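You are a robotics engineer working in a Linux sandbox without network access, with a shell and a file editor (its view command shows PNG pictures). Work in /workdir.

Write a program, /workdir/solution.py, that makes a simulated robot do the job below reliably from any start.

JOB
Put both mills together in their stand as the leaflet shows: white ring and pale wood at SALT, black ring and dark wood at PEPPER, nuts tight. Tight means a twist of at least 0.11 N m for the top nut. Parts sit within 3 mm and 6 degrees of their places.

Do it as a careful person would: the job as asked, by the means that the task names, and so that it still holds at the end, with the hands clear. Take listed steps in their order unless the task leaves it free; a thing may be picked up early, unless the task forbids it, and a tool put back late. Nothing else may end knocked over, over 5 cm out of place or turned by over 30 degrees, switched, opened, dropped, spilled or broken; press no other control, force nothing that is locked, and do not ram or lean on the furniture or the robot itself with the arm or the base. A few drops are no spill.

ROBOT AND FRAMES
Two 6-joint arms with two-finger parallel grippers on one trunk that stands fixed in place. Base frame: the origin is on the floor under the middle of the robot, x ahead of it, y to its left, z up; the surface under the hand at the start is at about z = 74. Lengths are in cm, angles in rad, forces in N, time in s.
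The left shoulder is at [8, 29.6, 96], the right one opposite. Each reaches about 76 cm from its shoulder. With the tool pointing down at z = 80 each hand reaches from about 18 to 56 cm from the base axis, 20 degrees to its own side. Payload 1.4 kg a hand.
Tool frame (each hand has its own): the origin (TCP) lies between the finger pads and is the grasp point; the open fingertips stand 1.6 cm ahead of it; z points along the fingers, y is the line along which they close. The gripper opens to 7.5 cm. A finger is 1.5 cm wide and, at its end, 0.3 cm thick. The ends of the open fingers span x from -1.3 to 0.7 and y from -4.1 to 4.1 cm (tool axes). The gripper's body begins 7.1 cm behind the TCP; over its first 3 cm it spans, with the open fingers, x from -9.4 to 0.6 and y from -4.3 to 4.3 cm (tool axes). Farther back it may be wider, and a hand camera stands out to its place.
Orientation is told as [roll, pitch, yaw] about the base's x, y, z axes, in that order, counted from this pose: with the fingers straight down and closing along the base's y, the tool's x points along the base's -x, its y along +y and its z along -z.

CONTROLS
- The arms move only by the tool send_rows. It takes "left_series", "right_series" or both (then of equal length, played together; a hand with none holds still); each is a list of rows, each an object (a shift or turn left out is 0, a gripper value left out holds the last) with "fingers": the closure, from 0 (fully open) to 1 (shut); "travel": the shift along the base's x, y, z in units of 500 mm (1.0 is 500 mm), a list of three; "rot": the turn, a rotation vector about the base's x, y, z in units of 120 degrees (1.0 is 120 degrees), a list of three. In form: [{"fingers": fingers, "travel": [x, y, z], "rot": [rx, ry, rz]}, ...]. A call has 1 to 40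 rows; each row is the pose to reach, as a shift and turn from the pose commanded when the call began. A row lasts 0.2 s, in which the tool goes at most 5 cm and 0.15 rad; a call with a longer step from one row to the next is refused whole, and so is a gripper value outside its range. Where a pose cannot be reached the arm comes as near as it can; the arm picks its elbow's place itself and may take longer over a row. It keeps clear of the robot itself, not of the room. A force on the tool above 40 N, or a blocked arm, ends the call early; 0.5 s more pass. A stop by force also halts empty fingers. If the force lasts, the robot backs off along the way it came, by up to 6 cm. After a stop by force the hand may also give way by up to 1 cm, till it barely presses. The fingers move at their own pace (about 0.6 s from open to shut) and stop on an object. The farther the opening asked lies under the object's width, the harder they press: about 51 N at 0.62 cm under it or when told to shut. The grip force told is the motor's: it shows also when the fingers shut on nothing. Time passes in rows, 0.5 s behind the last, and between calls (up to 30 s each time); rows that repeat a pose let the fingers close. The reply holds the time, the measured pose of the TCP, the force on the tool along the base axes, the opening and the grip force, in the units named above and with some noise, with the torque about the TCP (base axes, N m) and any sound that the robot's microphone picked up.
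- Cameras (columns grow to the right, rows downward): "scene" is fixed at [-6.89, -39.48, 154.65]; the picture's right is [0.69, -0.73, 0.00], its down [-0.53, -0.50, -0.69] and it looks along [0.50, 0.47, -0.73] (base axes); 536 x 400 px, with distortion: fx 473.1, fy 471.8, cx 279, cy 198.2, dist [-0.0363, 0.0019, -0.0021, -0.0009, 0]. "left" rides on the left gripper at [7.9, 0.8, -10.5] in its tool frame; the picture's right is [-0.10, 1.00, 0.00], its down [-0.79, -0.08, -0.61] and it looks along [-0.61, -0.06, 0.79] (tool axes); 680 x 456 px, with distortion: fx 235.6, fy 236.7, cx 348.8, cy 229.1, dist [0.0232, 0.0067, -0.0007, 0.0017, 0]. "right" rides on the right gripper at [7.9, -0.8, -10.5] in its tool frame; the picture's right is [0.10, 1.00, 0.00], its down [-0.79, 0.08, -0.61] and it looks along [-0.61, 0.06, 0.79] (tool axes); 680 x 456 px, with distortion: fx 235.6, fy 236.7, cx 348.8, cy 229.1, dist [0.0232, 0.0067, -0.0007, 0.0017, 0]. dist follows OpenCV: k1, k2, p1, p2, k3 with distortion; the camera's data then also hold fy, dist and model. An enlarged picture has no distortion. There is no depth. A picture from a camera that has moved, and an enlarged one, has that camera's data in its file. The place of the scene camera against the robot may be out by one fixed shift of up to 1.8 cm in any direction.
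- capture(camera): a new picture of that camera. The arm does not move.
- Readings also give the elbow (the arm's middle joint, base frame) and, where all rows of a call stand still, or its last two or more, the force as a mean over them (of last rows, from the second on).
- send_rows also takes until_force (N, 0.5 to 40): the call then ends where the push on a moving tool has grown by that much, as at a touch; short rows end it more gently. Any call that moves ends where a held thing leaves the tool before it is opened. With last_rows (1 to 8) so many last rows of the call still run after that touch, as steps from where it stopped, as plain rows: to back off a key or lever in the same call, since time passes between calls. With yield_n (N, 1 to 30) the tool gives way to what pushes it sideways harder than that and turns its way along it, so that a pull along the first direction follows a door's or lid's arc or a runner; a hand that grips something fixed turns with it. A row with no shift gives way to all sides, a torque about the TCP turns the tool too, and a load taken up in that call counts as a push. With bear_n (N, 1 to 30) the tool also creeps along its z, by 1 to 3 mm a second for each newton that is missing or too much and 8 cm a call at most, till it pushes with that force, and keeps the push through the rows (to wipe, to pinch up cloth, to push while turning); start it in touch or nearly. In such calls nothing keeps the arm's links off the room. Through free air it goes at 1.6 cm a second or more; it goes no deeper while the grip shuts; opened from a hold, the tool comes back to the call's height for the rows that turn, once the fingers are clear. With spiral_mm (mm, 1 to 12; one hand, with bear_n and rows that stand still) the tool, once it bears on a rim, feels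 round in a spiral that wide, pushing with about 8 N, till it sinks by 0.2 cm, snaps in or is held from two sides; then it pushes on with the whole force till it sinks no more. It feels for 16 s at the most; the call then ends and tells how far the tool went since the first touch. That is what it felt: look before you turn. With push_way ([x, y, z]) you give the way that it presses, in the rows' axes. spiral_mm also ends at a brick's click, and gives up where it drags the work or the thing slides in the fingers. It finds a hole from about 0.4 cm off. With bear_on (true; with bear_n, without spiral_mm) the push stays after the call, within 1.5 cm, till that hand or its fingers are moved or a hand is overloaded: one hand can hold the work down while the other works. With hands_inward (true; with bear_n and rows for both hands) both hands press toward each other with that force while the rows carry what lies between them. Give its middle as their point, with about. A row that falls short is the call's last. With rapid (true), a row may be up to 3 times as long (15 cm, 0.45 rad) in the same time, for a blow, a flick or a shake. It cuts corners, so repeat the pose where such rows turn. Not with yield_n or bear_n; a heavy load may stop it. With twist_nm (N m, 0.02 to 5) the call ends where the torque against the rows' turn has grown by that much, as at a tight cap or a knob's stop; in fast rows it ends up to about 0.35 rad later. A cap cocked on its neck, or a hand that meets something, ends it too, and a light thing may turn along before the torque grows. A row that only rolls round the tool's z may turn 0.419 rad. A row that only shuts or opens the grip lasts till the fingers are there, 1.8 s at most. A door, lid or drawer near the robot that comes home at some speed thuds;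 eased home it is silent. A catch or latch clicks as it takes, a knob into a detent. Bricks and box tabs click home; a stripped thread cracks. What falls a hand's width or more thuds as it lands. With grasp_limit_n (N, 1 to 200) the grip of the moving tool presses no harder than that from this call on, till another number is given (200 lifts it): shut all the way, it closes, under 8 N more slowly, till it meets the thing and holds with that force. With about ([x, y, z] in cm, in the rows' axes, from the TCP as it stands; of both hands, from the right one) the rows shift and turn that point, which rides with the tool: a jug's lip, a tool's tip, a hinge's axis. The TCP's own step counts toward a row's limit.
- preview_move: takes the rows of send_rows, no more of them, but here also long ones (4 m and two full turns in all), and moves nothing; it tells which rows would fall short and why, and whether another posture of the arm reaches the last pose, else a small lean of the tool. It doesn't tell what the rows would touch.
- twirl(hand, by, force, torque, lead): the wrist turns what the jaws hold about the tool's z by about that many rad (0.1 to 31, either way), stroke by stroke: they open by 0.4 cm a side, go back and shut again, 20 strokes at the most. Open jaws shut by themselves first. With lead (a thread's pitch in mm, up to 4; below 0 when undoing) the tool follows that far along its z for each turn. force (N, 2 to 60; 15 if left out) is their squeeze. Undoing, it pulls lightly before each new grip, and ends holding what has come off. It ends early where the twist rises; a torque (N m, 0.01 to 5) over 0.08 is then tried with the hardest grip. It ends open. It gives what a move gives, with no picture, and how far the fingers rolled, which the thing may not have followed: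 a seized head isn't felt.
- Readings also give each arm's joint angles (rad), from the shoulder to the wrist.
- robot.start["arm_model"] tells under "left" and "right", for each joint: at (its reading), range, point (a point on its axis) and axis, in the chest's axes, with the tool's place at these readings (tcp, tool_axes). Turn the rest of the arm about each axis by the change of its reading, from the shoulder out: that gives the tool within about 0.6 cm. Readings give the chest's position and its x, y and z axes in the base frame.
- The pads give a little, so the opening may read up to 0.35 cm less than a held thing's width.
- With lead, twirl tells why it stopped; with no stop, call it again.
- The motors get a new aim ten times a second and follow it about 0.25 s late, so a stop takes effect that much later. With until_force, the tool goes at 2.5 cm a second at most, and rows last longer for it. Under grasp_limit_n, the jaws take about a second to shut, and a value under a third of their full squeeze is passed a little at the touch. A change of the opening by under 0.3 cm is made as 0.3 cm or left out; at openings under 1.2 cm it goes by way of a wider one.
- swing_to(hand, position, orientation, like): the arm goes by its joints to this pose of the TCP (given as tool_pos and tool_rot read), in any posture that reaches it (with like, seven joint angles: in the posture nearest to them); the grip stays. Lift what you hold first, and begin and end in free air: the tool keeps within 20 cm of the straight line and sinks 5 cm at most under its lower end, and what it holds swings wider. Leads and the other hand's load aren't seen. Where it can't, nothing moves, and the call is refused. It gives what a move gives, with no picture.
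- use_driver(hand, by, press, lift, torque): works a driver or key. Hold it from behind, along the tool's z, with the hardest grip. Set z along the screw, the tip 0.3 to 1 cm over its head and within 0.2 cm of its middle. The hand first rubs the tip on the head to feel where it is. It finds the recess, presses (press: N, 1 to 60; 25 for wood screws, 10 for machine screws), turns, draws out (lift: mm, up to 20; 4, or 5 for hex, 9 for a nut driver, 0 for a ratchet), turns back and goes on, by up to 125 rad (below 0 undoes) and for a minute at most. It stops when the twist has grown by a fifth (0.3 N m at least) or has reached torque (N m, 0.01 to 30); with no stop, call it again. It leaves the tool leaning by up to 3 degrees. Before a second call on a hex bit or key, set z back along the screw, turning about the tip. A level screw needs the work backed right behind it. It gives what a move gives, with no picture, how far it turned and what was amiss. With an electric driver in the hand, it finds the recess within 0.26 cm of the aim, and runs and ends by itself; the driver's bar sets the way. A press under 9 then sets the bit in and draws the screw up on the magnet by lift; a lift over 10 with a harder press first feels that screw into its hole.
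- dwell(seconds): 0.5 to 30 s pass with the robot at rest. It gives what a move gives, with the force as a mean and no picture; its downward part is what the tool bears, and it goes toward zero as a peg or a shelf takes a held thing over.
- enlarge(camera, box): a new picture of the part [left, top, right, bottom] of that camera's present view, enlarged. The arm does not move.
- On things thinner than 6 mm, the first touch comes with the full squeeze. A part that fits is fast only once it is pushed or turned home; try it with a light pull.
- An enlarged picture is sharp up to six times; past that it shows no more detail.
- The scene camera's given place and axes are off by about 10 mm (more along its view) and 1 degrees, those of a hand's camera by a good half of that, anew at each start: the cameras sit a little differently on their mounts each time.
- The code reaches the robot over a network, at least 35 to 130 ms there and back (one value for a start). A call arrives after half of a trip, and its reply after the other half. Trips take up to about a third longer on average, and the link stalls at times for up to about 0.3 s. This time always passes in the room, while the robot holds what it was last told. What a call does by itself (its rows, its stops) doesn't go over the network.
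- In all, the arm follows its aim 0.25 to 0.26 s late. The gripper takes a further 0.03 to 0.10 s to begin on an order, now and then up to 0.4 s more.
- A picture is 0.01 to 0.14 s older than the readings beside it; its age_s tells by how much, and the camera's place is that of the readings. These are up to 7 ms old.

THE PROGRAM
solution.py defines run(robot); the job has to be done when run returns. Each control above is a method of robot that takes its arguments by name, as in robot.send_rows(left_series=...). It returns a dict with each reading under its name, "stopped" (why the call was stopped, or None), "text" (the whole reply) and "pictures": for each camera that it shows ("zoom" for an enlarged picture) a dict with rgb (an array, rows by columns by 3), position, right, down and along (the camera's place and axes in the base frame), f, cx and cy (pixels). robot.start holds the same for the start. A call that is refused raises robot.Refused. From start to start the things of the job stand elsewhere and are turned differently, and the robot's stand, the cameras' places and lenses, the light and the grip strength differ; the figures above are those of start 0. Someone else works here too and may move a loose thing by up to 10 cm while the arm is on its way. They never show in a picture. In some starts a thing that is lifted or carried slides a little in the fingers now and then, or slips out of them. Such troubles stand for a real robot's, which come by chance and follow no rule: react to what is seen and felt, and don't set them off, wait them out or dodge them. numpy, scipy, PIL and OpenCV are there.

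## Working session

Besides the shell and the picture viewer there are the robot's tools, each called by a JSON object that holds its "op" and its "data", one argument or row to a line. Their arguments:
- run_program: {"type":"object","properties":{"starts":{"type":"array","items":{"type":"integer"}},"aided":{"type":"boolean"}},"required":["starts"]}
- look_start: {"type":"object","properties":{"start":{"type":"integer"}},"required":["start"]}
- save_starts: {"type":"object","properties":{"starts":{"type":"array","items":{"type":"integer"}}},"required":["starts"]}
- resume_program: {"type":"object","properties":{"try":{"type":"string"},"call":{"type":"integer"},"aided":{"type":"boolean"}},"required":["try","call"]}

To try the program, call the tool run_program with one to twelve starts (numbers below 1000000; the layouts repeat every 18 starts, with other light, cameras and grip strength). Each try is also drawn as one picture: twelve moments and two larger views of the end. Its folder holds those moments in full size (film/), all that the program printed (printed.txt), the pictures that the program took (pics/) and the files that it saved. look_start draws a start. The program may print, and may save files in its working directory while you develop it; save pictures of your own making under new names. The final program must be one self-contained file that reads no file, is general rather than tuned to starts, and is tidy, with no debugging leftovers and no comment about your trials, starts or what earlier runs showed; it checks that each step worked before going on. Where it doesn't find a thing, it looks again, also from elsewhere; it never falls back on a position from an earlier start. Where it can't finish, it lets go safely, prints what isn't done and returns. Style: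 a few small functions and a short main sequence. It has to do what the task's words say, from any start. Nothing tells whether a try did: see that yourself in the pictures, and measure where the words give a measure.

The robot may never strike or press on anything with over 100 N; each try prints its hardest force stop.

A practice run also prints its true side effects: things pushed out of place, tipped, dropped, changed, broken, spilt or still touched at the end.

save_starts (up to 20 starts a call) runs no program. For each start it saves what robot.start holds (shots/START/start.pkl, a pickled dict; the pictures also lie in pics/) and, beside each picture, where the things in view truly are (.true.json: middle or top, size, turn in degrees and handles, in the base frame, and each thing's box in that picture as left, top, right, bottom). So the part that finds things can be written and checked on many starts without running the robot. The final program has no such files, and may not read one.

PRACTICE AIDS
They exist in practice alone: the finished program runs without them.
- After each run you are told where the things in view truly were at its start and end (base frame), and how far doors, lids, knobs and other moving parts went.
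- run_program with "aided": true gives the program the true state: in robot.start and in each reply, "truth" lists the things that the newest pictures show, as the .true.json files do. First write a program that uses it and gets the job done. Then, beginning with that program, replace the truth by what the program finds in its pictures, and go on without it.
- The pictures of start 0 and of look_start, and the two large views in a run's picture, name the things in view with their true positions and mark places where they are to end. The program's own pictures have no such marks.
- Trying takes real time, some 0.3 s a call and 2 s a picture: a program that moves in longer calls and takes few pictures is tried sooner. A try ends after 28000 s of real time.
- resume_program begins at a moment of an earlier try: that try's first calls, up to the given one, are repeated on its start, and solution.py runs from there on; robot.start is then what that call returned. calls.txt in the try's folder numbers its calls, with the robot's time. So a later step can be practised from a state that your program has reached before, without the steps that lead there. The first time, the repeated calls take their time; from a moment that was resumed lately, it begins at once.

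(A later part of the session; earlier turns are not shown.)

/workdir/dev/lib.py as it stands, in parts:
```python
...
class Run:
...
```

```bash
cd /workdir
sed 's/^\[ *\([0-9]*\) p *\([0-9]*\) *[0-9.]*\]/\1 p\2/; s/ truth//; s/  */ /g; s/ T \[[^]]*\]//; s/, / /g' runs/010_start5/log.txt | grep -vE "mill |observer|p[0-9]+ at |gripped|stroke ([4-9]|1[0-9])|open " | cut -c1-150 | head -90
```

```text
54 p24 10 parts
54 p24 socket [40.5 6.74 76. ]
54 p24 PLAN spindle right [ 64. -16.7 74. ] [40. 5.42 67.26] 75.1
57 p25 pre spindle [64.0 -16.7 81.6] z [74.0 89.2] yaw -164.0 tilt 0
57 p25 fit [ 63.94 -16.9 73.88] 0.82674146
69 p28 lifted spindle [63.3 -16.9 82.0] z [74.3 89.7] yaw -164.0 tilt 2 | tcp [ 63.11 -16.94 83.97] F [-5.9 -2.1 -2.4] w 0.5 g 31.0
69 p28 expected [ 63.21 -16.95 82. ] fit [ 63.32 -16.94 81.74] axis [3.09 0.84] 0.78
77 p29 hover spindle [40.5 6.7 84.0] z [76.4 91.6] yaw -103.0 tilt 0 | tcp [40.42 6.6 86.06] F [-1.3 -1.8 -1.3] w 0.5 g 30.9
77 p29 expected [40.5 6.78 84.09] fit [40.55 6.88 83.87] axis [0.21 1.02] 0.76
80 p31 entered spindle [40.7 6.9 84.0] z [76.3 91.6] yaw -103.0 tilt 1 | tcp [40.6 6.79 85.95] F [0.5 -0.7 -0.3] w 0.5 g 30.8
82 p32 again spindle [40.6 6.9 83.9] z [76.3 91.6] yaw -103.0 tilt 0 | tcp [40.54 6.8 85.94] F [-0.5 1.0 0.8] w 0.5 g 31.1
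88 p32 entered spindle [40.7 6.7 84.0] z [76.3 91.6] yaw -103.0 tilt 1 | tcp [40.57 6.57 86.04] F [2.4 2.5 0.1] w 0.5 g 31.3
90 p33 again spindle [40.5 6.5 83.8] z [76.2 91.4] yaw -103.0 tilt 0 | tcp [40.4 6.34 85.82] F [-3.6 -3.5 -0.8] w 0.5 g 30.7
94 p33 entered spindle [40.6 7.0 83.7] z [76.1 91.3] yaw -103.0 tilt 0 | tcp [40.5 6.85 85.71] F [0.4 0.2 0.9] w 0.5 g 31.7
96 p34 again spindle [40.5 6.8 83.6] z [76.0 91.2] yaw -103.0 tilt 0 | tcp [40.36 6.68 85.65] F [1.0 0.2 0.2] w 0.5 g 30.8
102 p34 entered spindle [40.8 6.9 84.1] z [76.5 91.8] yaw -103.0 tilt 1 | tcp [40.69 6.76 86.17] F [3.0 2.7 0.3] w 0.5 g 31.1
104 p35 again spindle [40.7 6.8 83.9] z [76.3 91.6] yaw -103.0 tilt 1 | tcp [40.56 6.66 86. ] F [0.9 1.1 -1.2] w 0.5 g 31.0
109 p35 entered spindle [40.7 6.8 84.1] z [76.4 91.7] yaw -103.0 tilt 1 | tcp [40.58 6.65 86.08] F [-0.2 -0.6 1.1] w 0.5 g 30.9
111 p36 again spindle [40.4 6.5 83.8] z [76.2 91.4] yaw -103.0 tilt 0 | tcp [40.33 6.35 85.81] F [-1.3 -0.1 -0.7] w 0.5 g 31.4
117 p36 down spindle [40.5 6.7 82.8] z [75.2 90.4] yaw -103.0 tilt 0 | tcp [40.46 6.56 84.79] F [-0.3 -1.5 4.1] w 0.5 g 31.6
118 p36 released spindle [40.6 6.7 82.8] z [75.2 90.4] yaw -103.0 tilt 0 | tcp [40.47 6.54 84.76] F [-1.1 -1.6 1.6] w 3.01 g 0.1
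119 p36 left spindle [40.6 6.7 82.8] z [75.2 90.4] yaw -103.0 tilt 0 | tcp [39.13 3.71 88.16] F [2.5 2.2 -0.3] w 3.01 g 0.1
123 p38 PLAN ring right [29.7 -2.9 74. ] [45. 63.83 46.79] 80.09045455704948
126 p39 pre ring [29.7 -2.9 74.8] z [74.0 75.6] yaw -74.0 tilt 0
126 p39 fit [29.72 -2.59 73.91] 0.6262203
133 p41 lifted ring [29.5 -3.2 76.6] z [75.8 77.5] yaw -74.0 tilt 1 | tcp [29.2 -3.67 77.85] F [-0.1 0.4 -2.8] w 3.64 g 15.3
133 p41 expected [29.45 -3.16 76.67] fit [29.52 -2.99 76.64] axis [0.89 1.18] 0.88
141 p42 hover ring [40.5 6.9 91.6] z [90.8 92.4] yaw -90.0 tilt 0 | tcp [40.11 6.42 92.75] F [0.1 1.0 -0.1] w 3.64 g 15.7
141 p42 expected [40.51 6.84 91.58] fit [40.62 6.99 91.55] axis [0.99 0.32] 0.79
144 p44 entered ring [40.5 6.9 91.2] z [90.3 92.0] yaw -90.0 tilt 0 | tcp [40.09 6.44 92.3 ] F [0.4 1.1 1.3] w 3.64 g 16.0
146 p45 again ring [40.4 6.7 91.1] z [90.2 91.9] yaw -90.0 tilt 1 | tcp [39.99 6.27 92.27] F [-2.5 -3.1 -1.5] w 3.64 g 15.8
152 p45 entered ring [40.8 6.7 91.2] z [90.4 92.0] yaw -91.0 tilt 0 | tcp [40.37 6.25 92.38] F [0.3 0.1 0.5] w 3.64 g 15.7
154 p46 again ring [40.7 6.7 91.2] z [90.4 92.0] yaw -91.0 tilt 0 | tcp [40.34 6.24 92.36] F [-2.1 -1.2 -0.8] w 3.64 g 15.6
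160 p46 entered ring [40.7 6.8 91.2] z [90.4 92.0] yaw -91.0 tilt 0 | tcp [40.25 6.4 92.33] F [0.0 -0.1 1.5] w 3.62 g 15.3
162 p47 again ring [40.5 6.7 91.1] z [90.2 91.9] yaw -91.0 tilt 1 | tcp [40.11 6.24 92.24] F [-3.6 -3.4 -1.1] w 3.62 g 15.3
167 p47 entered ring [40.8 6.9 91.3] z [90.4 92.1] yaw -90.0 tilt 0 | tcp [40.34 6.41 92.38] F [0.4 -0.2 0.7] w 3.62 g 15.6
169 p48 again ring [40.7 6.7 91.1] z [90.3 91.9] yaw -90.0 tilt 0 | tcp [40.24 6.21 92.28] F [-0.9 0.3 -1.0] w 3.62 g 15.7
175 p48 entered ring [40.8 6.7 91.1] z [90.3 92.0] yaw -90.0 tilt 0 | tcp [40.31 6.24 92.28] F [0.6 1.8 1.3] w 3.62 g 15.5
177 p49 again ring [40.7 6.7 91.1] z [90.3 91.9] yaw -90.0 tilt 0 | tcp [40.31 6.22 92.31] F [0.2 -0.3 -1.8] w 3.62 g 15.5
181 p49 near ring [40.9 6.9 83.2] z [82.4 84.1] yaw -90.0 tilt 1 | tcp [40.45 6.46 84.34] F [-0.5 0.7 1.0] w 3.62 g 15.7
182 p49 down ring [40.6 6.6 80.9] z [80.1 81.7] yaw -90.0 tilt 0 | tcp [40.14 6.13 81.99] F [-0.7 -0.5 1.1] w 3.62 g 15.5
183 p49 released ring [40.6 6.6 77.1] z [76.3 77.9] yaw -90.0 tilt 0 | tcp [40.11 6.15 81.99] F [0.2 -1.4 2.4] w 6.23 g 0.0
184 p49 left ring [40.6 6.6 77.1] z [76.3 77.9] yaw -90.0 tilt 0 | tcp [37.71 3.61 85.25] F [1.9 3.1 -0.7] w 6.23 g 0.1
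188 p51 PLAN barrel left [49.9 39.6 74. ] [ 45. 12.34 -33.99] 76.4
191 p52 pre barrel [49.9 39.6 78.9] z [74.0 83.8] yaw -132.0 tilt 0
191 p52 fit [49.9 39.45 73.88] 0.6814438
204 p54 lifted barrel [48.6 39.4 79.6] z [74.5 84.6] yaw -132.0 tilt 2 | tcp [48.81 39.38 83.39] F [1.5 1.1 -4.6] w 4.88 g 26.8
204 p54 expected [48.61 39.34 79.64] fit [48.79 39.38 79.55] axis [4.43 0.8 ] 0.72
211 p55 hover barrel [40.5 6.7 95.7] z [90.7 100.6] yaw -179.0 tilt 0 | tcp [40.61 6.68 99.5 ] F [0.4 0.0 -0.6] w 4.88 g 27.3
211 p55 expected [40.55 6.72 95.74] fit [40.72 6.61 95.66] axis [ 2.26 -1.55] 0.68
214 p57 entered barrel [40.5 6.7 94.9] z [90.0 99.8] yaw -178.0 tilt 0 | tcp [40.62 6.72 98.7 ] F [-2.6 0.6 -0.2] w 4.88 g 26.5
216 p58 near barrel [40.6 6.7 82.0] z [77.1 86.9] yaw -178.0 tilt 0 | tcp [40.73 6.82 85.82] F [0.4 -0.3 0.8] w 4.88 g 26.7
217 p58 down barrel [40.7 6.7 80.9] z [76.0 85.8] yaw -178.0 tilt 0 | tcp [40.8 6.76 84.81] F [-2.4 0.9 -0.1] w 4.88 g 26.9
218 p58 released barrel [40.7 6.7 80.9] z [76.0 85.8] yaw -178.0 tilt 0 | tcp [40.88 6.66 84.87] F [-1.2 -0.2 1.3] w 7.36 g 0.2
219 p58 left barrel [40.7 6.7 80.9] z [76.0 85.8] yaw -178.0 tilt 0 | tcp [37.93 8.58 88.54] F [1.9 -2.0 -1.1] w 7.36 g 0.1
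223 p60 PLAN head left [64.7 8.9 74. ] [ 38. -19.77 -33.99] 85.6
226 p61 pre head [64.7 8.9 76.2] z [74.0 78.4] yaw -74.0 tilt 0
226 p61 fit [64.92 8.73 73.77] 0.54469633
237 p63 lifted head [64.2 9.1 77.5] z [75.2 79.7] yaw -74.0 tilt 1 | tcp [63.56 9.24 77.11] F [-1.1 0.7 -1.5] w 5.11 g 17.2
237 p63 expected [64.2 9.01 77.55] fit [64.25 9. 77.63] axis [ 4.22 -1.33] 0.61
245 p64 hover head [40.6 6.7 93.1] z [90.9 95.3] yaw -88.0 tilt 1 | tcp [40. 7.04 92.63] F [-1.7 0.9 -1.1] w 5.11 g 16.9
245 p64 expected [40.55 6.67 93.09] fit [40.71 6.61 93.14] axis [ 0.68 -2.05] 0.66
248 p66 entered head [40.7 6.5 92.6] z [90.3 94.9] yaw -88.0 tilt 1 | tcp [40.17 6.88 92.09] F [0.9 0.7 0.9] w 5.11 g 17.4
250 p67 again head [40.7 6.5 92.6] z [90.4 94.9] yaw -88.0 tilt 1 | tcp [40.13 6.9 92.13] F [0.3 0.1 -0.9] w 5.11 g 16.6
256 p67 entered head [40.8 6.7 92.8] z [90.5 95.1] yaw -88.0 tilt 2 | tcp [40.23 7.05 92.32] F [0.5 -0.3 -0.6] w 5.11 g 16.5
258 p68 again head [40.3 7.0 92.6] z [90.4 94.8] yaw -88.0 tilt 0 | tcp [39.82 7.4 92.11] F [-2.3 2.0 -1.4] w 5.11 g 17.0
264 p68 entered head [40.8 6.6 92.6] z [90.3 94.9] yaw -88.0 tilt 1 | tcp [40.27 7.01 92.08] F [0.3 -0.4 2.3] w 5.11 g 17.2
266 p69 again head [40.8 6.6 92.6] z [90.4 94.9] yaw -88.0 tilt 1 | tcp [40.2 6.97 92.13] F [-0.7 0.3 0.9] w 5.11 g 17.0
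272 p69 entered head [40.5 6.8 92.6] z [90.3 94.9] yaw -88.0 tilt 1 | tcp [40. 7.19 92.12] F [-2.5 1.7 -1.2] w 5.11 g 17.4
274 p70 again head [40.3 6.9 92.7] z [90.5 94.9] yaw -88.0 tilt 0 | tcp [39.75 7.24 92.21] F [-0.8 0.1 -1.5] w 5.11 g 17.2
278 p70 entered head [40.9 6.4 92.6] z [90.4 94.9] yaw -88.0 tilt 1 | tcp [40.34 6.74 92.12] F [0.5 -0.4 0.2] w 5.11 g 17.2
280 p71 again head [40.9 6.3 92.6] z [90.3 94.9] yaw -88.0 tilt 1 | tcp [40.39 6.7 92.17] F [2.3 -1.4 0.8] w 5.11 g 17.1
286 p71 near head [42.8 5.3 92.7] z [90.0 95.5] yaw -89.0 tilt 9 | tcp [42.22 5.64 91.99] F [1.1 -1.5 6.2] w 5.11 g 16.9
287 p71 STOPPED send_rows stopped in row 15 (left hand): the force on the tool changed by as much as was asked; the commanded pose now lies on the row
287 p71 down head [43.8 4.6 92.0] z [89.2 94.8] yaw -88.0 tilt 10 | tcp [43.25 4.92 91.19] F [-0.3 -0.3 -0.4] w 5.09 g 16.4
288 p71 released head [40.3 6.7 87.2] z [85.0 89.5] yaw -113.0 tilt 1 | tcp [43.26 4.97 91.17] F [0.9 -0.6 0.0] w 7.49 g 0.0
289 p71 left head [40.4 6.7 87.2] z [85.0 89.4] yaw -113.0 tilt 0 | tcp [39.87 7.26 94.61] F [2.0 -1.0 0.5] w 7.49 g 0.1
293 p73 PLAN nut right [ 47.8 -36.1 74. ] [38. -8.3 46.79] 89.6
296 p74 pre nut [47.8 -36.1 74.9] z [74.0 75.8] yaw 105.0 tilt 0
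296 p74 fit [ 47.8 -36.14 73.8 ] 0.54408467
304 p76 lifted nut [47.5 -36.1 76.5] z [75.5 77.4] yaw 105.0 tilt 1 | tcp [ 47.04 -36.02 77.75] F [0.6 0.1 -2.2] w 2.07 g 14.1
304 p76 expected [ 47.46 -36.09 76.54] fit [ 47.46 -36.08 76.37] axis [ 1.52 -0.45] 0.62
312 p77 hover nut [40.3 6.6 91.4] z [90.5 92.3] yaw 160.0 tilt 1 | tcp [40.08 6.34 92.66] F [-3.0 -2.6 -1.2] w 2.07 g 14.3
312 p77 expected [40.36 6.65 91.45] fit [40.32 6.63 91.29] axis [1.7 0.81] 0.68
315 p79 entered nut [40.6 6.9 91.3] z [90.4 92.2] yaw 160.0 tilt 0 | tcp [40.4 6.55 92.6 ] F [1.9 1.6 1.1] w 2.07 g 13.9
316 p80 CALL 316
317 p80 turned nut [40.9 6.4 91.4] z [90.5 92.3] yaw 125.0 tilt 1 | tcp [40.52 6.37 92.69] F [-3.3 -5.6 -1.0] w 2.07 g 13.8
318 p80 TEXT heard: thud
322 p82 real 445.1926176548004
```

```bash
cd /workdir && ls -la . src dev runs | head -100 && cat build.sh
```

```text
.:
total 112
drwxr-xr-x 10 agent agent  4096 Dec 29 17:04 .
drwxr-xr-x 22 root  root   4096 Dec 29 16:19 ..
drwxr-xr-x  2 agent agent  4096 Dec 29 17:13 __pycache__
-rwxr-xr-x  1 agent agent   220 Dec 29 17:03 build.sh
drwxr-xr-x  2 agent agent  4096 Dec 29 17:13 dev
-rwxr-xr-x  1 agent agent    47 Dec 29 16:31 mk.sh
-rw-r--r--  1 agent agent   753 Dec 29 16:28 mont.py
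drwxr-xr-x  2 agent agent  4096 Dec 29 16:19 pics
drwxr-xr-x 32 agent agent  4096 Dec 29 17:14 runs
drwxr-xr-x 20 agent agent  4096 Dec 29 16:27 shots
-rw-r--r--  1 agent agent 53417 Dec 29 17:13 solution.py
drwxr-xr-x  2 agent agent  4096 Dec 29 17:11 src
drwxr-xr-x  3 agent agent  4096 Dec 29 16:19 start0
drwxr-xr-x  3 agent agent  4096 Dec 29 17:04 tmp

dev:
total 120
drwxr-xr-x  2 agent agent  4096 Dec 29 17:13 .
drwxr-xr-x 10 agent agent  4096 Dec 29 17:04 ..
-rw-r--r--  1 agent agent  4149 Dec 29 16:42 an1.py
-rw-r--r--  1 agent agent  1413 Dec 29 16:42 an2.py
-rw-r--r--  1 agent agent  2039 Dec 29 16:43 an3.py
-rw-r--r--  1 agent agent  2832 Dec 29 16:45 an4.py
-rw-r--r--  1 agent agent  2286 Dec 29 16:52 an5.py
-rw-r--r--  1 agent agent  1283 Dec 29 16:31 e1.py
-rw-r--r--  1 agent agent  1462 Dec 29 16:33 e2.py
-rw-r--r--  1 agent agent  1085 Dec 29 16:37 e3.py
-rw-r--r--  1 agent agent  1435 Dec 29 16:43 e4.py
-rw-r--r--  1 agent agent  1570 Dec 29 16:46 e5.py
-rw-r--r--  1 agent agent  2166 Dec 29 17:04 e6.py
-rw-r--r--  1 agent agent 10846 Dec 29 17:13 e7.py
-rw-r--r--  1 agent agent  1709 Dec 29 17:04 fake.py
-rw-r--r--  1 agent agent  2338 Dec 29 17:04 hooks.py
-rw-r--r--  1 agent agent  1833 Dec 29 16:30 kin.py
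-rw-r--r--  1 agent agent  4605 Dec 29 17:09 lib.py
-rw-r--r--  1 agent agent  2425 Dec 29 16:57 t_cal.py
-rw-r--r--  1 agent agent  2620 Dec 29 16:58 t_cal2.py
-rw-r--r--  1 agent agent  2967 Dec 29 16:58 t_cal3.py
-rw-r--r--  1 agent agent  1215 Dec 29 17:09 t_f.py
-rw-r--r--  1 agent agent  1492 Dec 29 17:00 t_stand.py
-rw-r--r--  1 agent agent   463 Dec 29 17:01 t_stand2.py
-rw-r--r--  1 agent agent  4311 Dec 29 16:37 xlib.py

runs:
total 128
drwxr-xr-x 32 agent agent 4096 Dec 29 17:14 .
drwxr-xr-x 10 agent agent 4096 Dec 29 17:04 ..
drwxr-xr-x  4 agent agent 4096 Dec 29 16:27 002_start0
drwxr-xr-x  4 agent agent 4096 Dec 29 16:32 003_start0
drwxr-xr-x  4 agent agent 4096 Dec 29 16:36 004_start0
drwxr-xr-x  4 agent agent 4096 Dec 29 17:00 005_start0
drwxr-xr-x  4 agent agent 4096 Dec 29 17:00 005_start3
drwxr-xr-x  4 agent agent 4096 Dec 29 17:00 005_start5
drwxr-xr-x  4 agent agent 4096 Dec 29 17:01 005_start8
drwxr-xr-x  4 agent agent 4096 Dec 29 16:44 006_start0
drwxr-xr-x  4 agent agent 4096 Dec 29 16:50 007_start0
drwxr-xr-x  4 agent agent 4096 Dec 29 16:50 007_start7
drwxr-xr-x  4 agent agent 4096 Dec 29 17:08 008_start0
drwxr-xr-x  4 agent agent 4096 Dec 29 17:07 008_start1
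drwxr-xr-x  4 agent agent 4096 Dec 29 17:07 008_start10
drwxr-xr-x  4 agent agent 4096 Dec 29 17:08 008_start11
drwxr-xr-x  4 agent agent 4096 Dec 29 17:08 008_start2
drwxr-xr-x  4 agent agent 4096 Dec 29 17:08 008_start3
drwxr-xr-x  4 agent agent 4096 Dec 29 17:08 008_start4
drwxr-xr-x  4 agent agent 4096 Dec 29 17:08 008_start5
drwxr-xr-x  4 agent agent 4096 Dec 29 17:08 008_start6
drwxr-xr-x  4 agent agent 4096 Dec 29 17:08 008_start7
drwxr-xr-x  4 agent agent 4096 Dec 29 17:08 008_start8
drwxr-xr-x  4 agent agent 4096 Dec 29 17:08 008_start9
drwxr-xr-x  4 agent agent 4096 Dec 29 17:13 009_start0
drwxr-xr-x  4 agent agent 4096 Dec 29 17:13 009_start2
drwxr-xr-x  4 agent agent 4096 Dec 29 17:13 009_start5
drwxr-xr-x  4 agent agent 4096 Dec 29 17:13 009_start8
drwxr-xr-x  4 agent agent 4096 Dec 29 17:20 010_start0
drwxr-xr-x  4 agent agent 4096 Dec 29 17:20 010_start2
drwxr-xr-x  4 agent agent 4096 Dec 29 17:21 010_start5
drwxr-xr-x  4 agent agent 4096 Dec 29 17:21 010_start8

src:
total 60
drwxr-xr-x  2 agent agent 4096 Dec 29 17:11 .
drwxr-xr-x 10 agent agent 4096 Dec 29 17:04 ..
-rw-r--r--  1 agent agent 3860 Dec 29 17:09 10_geom.py
-rw-r--r--  1 agent agent 6452 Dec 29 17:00 20_arm.py
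-rw-r--r--  1 agent agent 7224 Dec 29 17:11 25_shapes.py
-rw-r--r--  1 agent agent 8375 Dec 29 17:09 30_vision.py
-rw-r--r--  1 agent agent 4715 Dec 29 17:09 40_calib.py
-rw-r--r--  1 agent agent 6265 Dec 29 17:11 50_plan.py
-rw-r--r--  1 agent agent 3342 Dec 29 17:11 60_parts.py
#!/bin/bash
# ./build.sh            -> final solution ; ./build.sh dev/a.py dev/b.py -> dev build with extras appended
cd /workdir; cat src/*.py "$@" > solution.py; python3 -m py_compile solution.py && wc -l solution.py
```

```bash
cd /workdir && cat src/10_geom.py src/20_arm.py
```

```text
import cv2
import numpy as np
from scipy.optimize import least_squares
from scipy.spatial.transform import Rotation

# Lengths are in cm and angles in rad. A pose is a 4 x 4 matrix; most helpers also take stacks of them.

TABLE = 74.0
UP = np.array([0.0, 0.0, 1.0])
rad = np.radians
inv = np.linalg.inv
norm = np.linalg.norm


def shift(x=0.0, y=0.0, z=0.0):
    xyz = np.stack(np.broadcast_arrays(x, y, z), -1)
    T = np.tile(np.eye(4), xyz.shape[:-1] + (1, 1))
    T[..., :3, 3] = xyz
    return T


def spin(axis, angle):
    """A turn about the x (0), y (1) or z (2) axis."""
    i, j = (axis + 1) % 3, (axis + 2) % 3
    T = np.tile(np.eye(4), np.shape(angle) + (1, 1))
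    T[..., i, i] = T[..., j, j] = np.cos(angle)
    T[..., j, i] = np.sin(angle)
    T[..., i, j] = -np.sin(angle)
    return T


def from_twist(v):
    """The pose of a shift v[:3] and a rotation vector v[3:]."""
    v = np.asarray(v, float)
    T = shift(v[..., 0], v[..., 1], v[..., 2])
    T[..., :3, :3] = Rotation.from_rotvec(v[..., 3:].reshape(-1, 3)).as_matrix().reshape(v.shape[:-1] + (3, 3))
    return T


def to_twist(T):
    turn = Rotation.from_matrix(T[..., :3, :3].reshape(-1, 3, 3)).as_rotvec()
    return np.concatenate([T[..., :3, 3], turn.reshape(T.shape[:-2] + (3,))], -1)


def carry(T, points):
    """Points given in the frame T, in T's parent frame."""
    return points @ np.swapaxes(T[..., :3, :3], -1, -2) + T[..., None, :3, 3]


def unit(v):
    return v / (norm(v, axis=-1, keepdims=True) + 1e-12)


def grid(*axes):
    return np.stack(np.meshgrid(*axes, indexing="ij"), -1).reshape(-1, len(axes))


def wrap(angle, period=2 * np.pi):
    return (angle + period / 2) % period - period / 2


FINGERS_DOWN = spin(1, np.pi)


def hand_pose(position, heading, tilt):
    """The tool with level jaws, its fingers raised by tilt from straight down towards heading."""
    return shift(*np.moveaxis(np.asarray(position, float), -1, 0)) @ spin(2, heading) @ spin(1, -tilt) @ FINGERS_DOWN


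# ---------------------------------------------------------------- kinematics

SHOULDERS = {"left": np.array([6.0, 30.0, 96.0]), "right": np.array([6.0, -30.0, 96.0])}
UPPER_ARM, FOREARM, WRIST, ELBOW_BEND = 26.40, 25.22, 7.39, 0.2402
FLANGE_TO_TOOL = FINGERS_DOWN @ shift(4.39, 0, 16.64)
JOINT_AXES = (2, 1, 1, 1, 0, 2)
LINKS = (shift(), shift(2), shift(z=UPPER_ARM) @ spin(1, -ELBOW_BEND),
         shift(z=FOREARM) @ spin(1, ELBOW_BEND - np.pi), shift(z=-WRIST), shift())
JOINT_LOW = np.array([-2.5, -1.536, 0.035, -1.536, -1.536, -2.059])
JOINT_HIGH = np.array([2.5, 2.059, 3.054, 1.536, 1.536, 2.059])


def joint_frames(side, q, links=LINKS):
    """The frames of the six joints and, last, of the tool."""
    frames = [shift(*SHOULDERS[side])]
    for j, axis in enumerate(JOINT_AXES):
        frames.append(frames[-1] @ links[j] @ spin(axis, q[..., j]))
    return frames[1:] + [frames[-1] @ FLANGE_TO_TOOL]


def joint_angles(side, T):
    """Joint angles for tool poses, and how much of the arm's stretch is left (negative: out of reach)."""
    flange = T @ inv(FLANGE_TO_TOOL)
    x, y, z = np.moveaxis(flange[..., :3, 3] - SHOULDERS[side], -1, 0)
    heading = np.arctan2(y, x)
    M = spin(2, -heading) @ flange
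    pitch = np.arctan2(M[..., 0, 2], M[..., 2, 2])
    sway = np.arcsin(np.clip(-M[..., 1, 2], -1, 1))
    roll = np.arctan2(M[..., 1, 0], M[..., 1, 1])
    out, up = np.hypot(x, y) - 2 + WRIST * np.sin(pitch), z + WRIST * np.cos(pitch)
    span = np.hypot(out, up)
    elbow = np.arccos(np.clip((span ** 2 - UPPER_ARM ** 2 - FOREARM ** 2) / (2 * UPPER_ARM * FOREARM), -1, 1))
    lift = np.arctan2(out, up) - np.arctan2(FOREARM * np.sin(elbow), UPPER_ARM + FOREARM * np.cos(elbow))
    wrist = np.pi + pitch - lift - elbow - ELBOW_BEND
    return np.stack([heading, lift, elbow + ELBOW_BEND, wrist, sway, roll], -1), UPPER_ARM + FOREARM - span


# ---------------------------------------------------------------- arms

# The readings' errors: shift and turn of the arm's foot, six joint offsets, sag of four joints, and a shift
# and turn of the tool on its flange. ERROR_MEAN and ERROR_SPREAD are what is assumed before measuring.
ERROR_MEAN = np.r_[np.zeros(12), -0.007, 0, -0.004, -0.007, np.zeros(6)]
ERROR_SPREAD = np.r_[1.2, 1.2, 0.8, 0.012, 0.015, 0.003, 0.008, 0.008, 0.008, 0.05, 0.05, 0.06,
                     [0.004] * 4, [0.05] * 3, [0.005] * 3]
SHOULDER_PLAY = 0.0022
FULL_OPENING = 7.5


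def true_pose(side, reading, errors, slack=0.0):
    """Where the tool is when the motors tell the pose reading; slack (-1 to 1) is the first joint's play."""
    q = joint_angles(side, reading)[0]
    frames = joint_frames(side, q)
    weight = (frames[5] @ shift(z=-8))[..., :3, 3]
    levers = np.stack([np.cross(frames[j][..., :3, JOINT_AXES[j]], weight - frames[j][..., :3, 3])[..., 2] / length
                       for j, length in ((1, 50), (2, 30), (3, 10), (4, 10))], -1)
    q = q + errors[6:12]
    q[..., 1:5] += errors[12:16] * levers
    q[..., 0] -= SHOULDER_PLAY * slack
    return joint_frames(side, q, (from_twist(errors[:6]),) + LINKS[1:])[-1] @ from_twist(errors[16:])


def displaced(T, step):
    """T moved by step[:3] and turned about its own origin by step[3:], both in base axes."""
    moved = from_twist(step)
    moved[..., :3, :3] = moved[..., :3, :3] @ T[..., :3, :3]
    moved[..., :3, 3] += T[..., :3, 3]
    return moved


def displacement(start, end):
    step = to_twist(end @ inv(start))
    step[..., :3] = end[..., :3, 3] - start[..., :3, 3]
    return step


def straight(start, end, step=1.0, turn=0.06):
    """Poses along the straight way from start (left out) to end."""
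    way = displacement(start, end)
    count = int(max(norm(way[:3]) / step, norm(way[3:]) / turn)) + 1
    return displaced(start, np.linspace(0, 1, count + 1)[1:, None] * way)


class Link:
    """The robot, with its newest readings."""

    def __init__(self, robot):
        self.robot, self.now = robot, dict(robot.start)

    def call(self, control, **arguments):
        reply = getattr(self.robot, control)(**arguments)
        self.now.update(reply)
        return reply


class Arm:
    """One arm with its camera. Poses are true poses, as far as the calibration knows them."""

    def __init__(self, link, side):
        self.link, self.side = link, side
        self.errors, self.slack = ERROR_MEAN.copy(), 0.0
        self.lens = link.now["pictures"][side]
        self.given_mount = inv(self.reading) @ camera_pose(self.lens)
        self.mount = self.given_mount.copy()
        self.held = None

    def read(self, name):
        return self.link.now[f"{self.side}_{name}"]

    @property
    def reading(self):
        T = shift(*self.read("tool_pos"))
        T[:3, :3] = Rotation.from_euler("xyz", self.read("tool_rot")).as_matrix()
        return T @ FINGERS_DOWN

    @property
    def pose(self):
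        return true_pose(self.side, self.reading, self.errors, self.slack)

    @property
    def width(self):
        return self.read("width")

    def as_read(self, poses):
        """What the motors tell when the tool is at these poses."""
        reading = poses
        for _ in range(3):
            reading = displaced(reading, displacement(true_pose(self.side, reading, self.errors, self.slack), poses))
        return reading

    def send(self, steps, fingers=None, **options):
        """Plays rows (shift and turn from the present aim); tells why they were stopped, if they were."""
        rows = [dict(travel=(s[:3] / 50).tolist(), rot=(s[3:] / rad(120)).tolist()) for s in steps]
        if fingers is not None:
            rows = [dict(row, fingers=fingers) for row in rows]
        before = joint_angles(self.side, self.reading)[0][0]
        reply = self.link.call("send_rows", **{self.side + "_series": rows}, **options)
        turned = joint_angles(self.side, self.reading)[0][0] - before
        self.slack = float(np.clip(self.slack + turned / SHOULDER_PLAY, -1, 1))
        return reply["stopped"]

    def follow(self, poses, **options):
        """Goes through the poses, one row each."""
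        readings = self.as_read(np.asarray(poses))
        for first in range(0, len(readings), 40):
            chunk = readings[first:first + 40]
            steps = displacement(self.reading, chunk)
            if max(norm(steps[0, :3]) / 4.8, norm(steps[0, 3:]) / 0.14) > 1:
                self.send(displacement(self.reading, straight(self.reading, chunk[0], 2.0, 0.1)), **options)
                steps = displacement(self.reading, chunk)
            stopped = self.send(steps, **options)
            if stopped:
                return stopped
        return None

    def move(self, target, within=None, step=1.5, **options):
        """Goes straight to the pose; with within, corrects until it is that near."""
        for _ in range(5):
            stopped = self.follow(straight(self.pose, target, step), **options)
            off = displacement(self.pose, target)
            if stopped or within is None or max(norm(off[:2]), abs(off[2]) / 2, norm(off[3:]) * 8) < within:
                break
        return stopped

    def open_to(self, width):
        self.send(np.zeros((2, 6)), fingers=float(np.clip(1 - width / FULL_OPENING, 0, 1)))

    def grip(self, force):
        self.send(np.zeros((3, 6)), fingers=1.0, grasp_limit_n=force)

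    def look(self, point=None, size=None):
        """A picture without distortion: of the whole view, or of a field size cm high round the point."""
        height, width = self.lens["rgb"].shape[:2]
        box = np.array([0.0, 0.0, width, height])
        if point is not None:
            x, y, z = carry(inv(self.pose @ self.mount), np.array([point]))[0]
            ray = np.array([x, y]) / max(z, 1.0)
            ray *= 1 + self.lens["dist"][0] * (ray @ ray) + self.lens["dist"][1] * (ray @ ray) ** 2
            share = np.clip(self.lens["f"] * size * norm([x, y, z]) / max(z, 1.0) ** 2 / height, 1 / 6, 1)
            half = share * box[2:] / 2
            middle = np.clip(self.lens["f"] * ray + [self.lens["cx"], self.lens["cy"]], half, box[2:] - half)
            box = np.r_[middle - half, middle + half]
        picture = self.link.call("enlarge", camera=self.side, box=box.round(1).tolist())["pictures"]["zoom"]
        return View(picture, self.pose @ self.mount, self)
```

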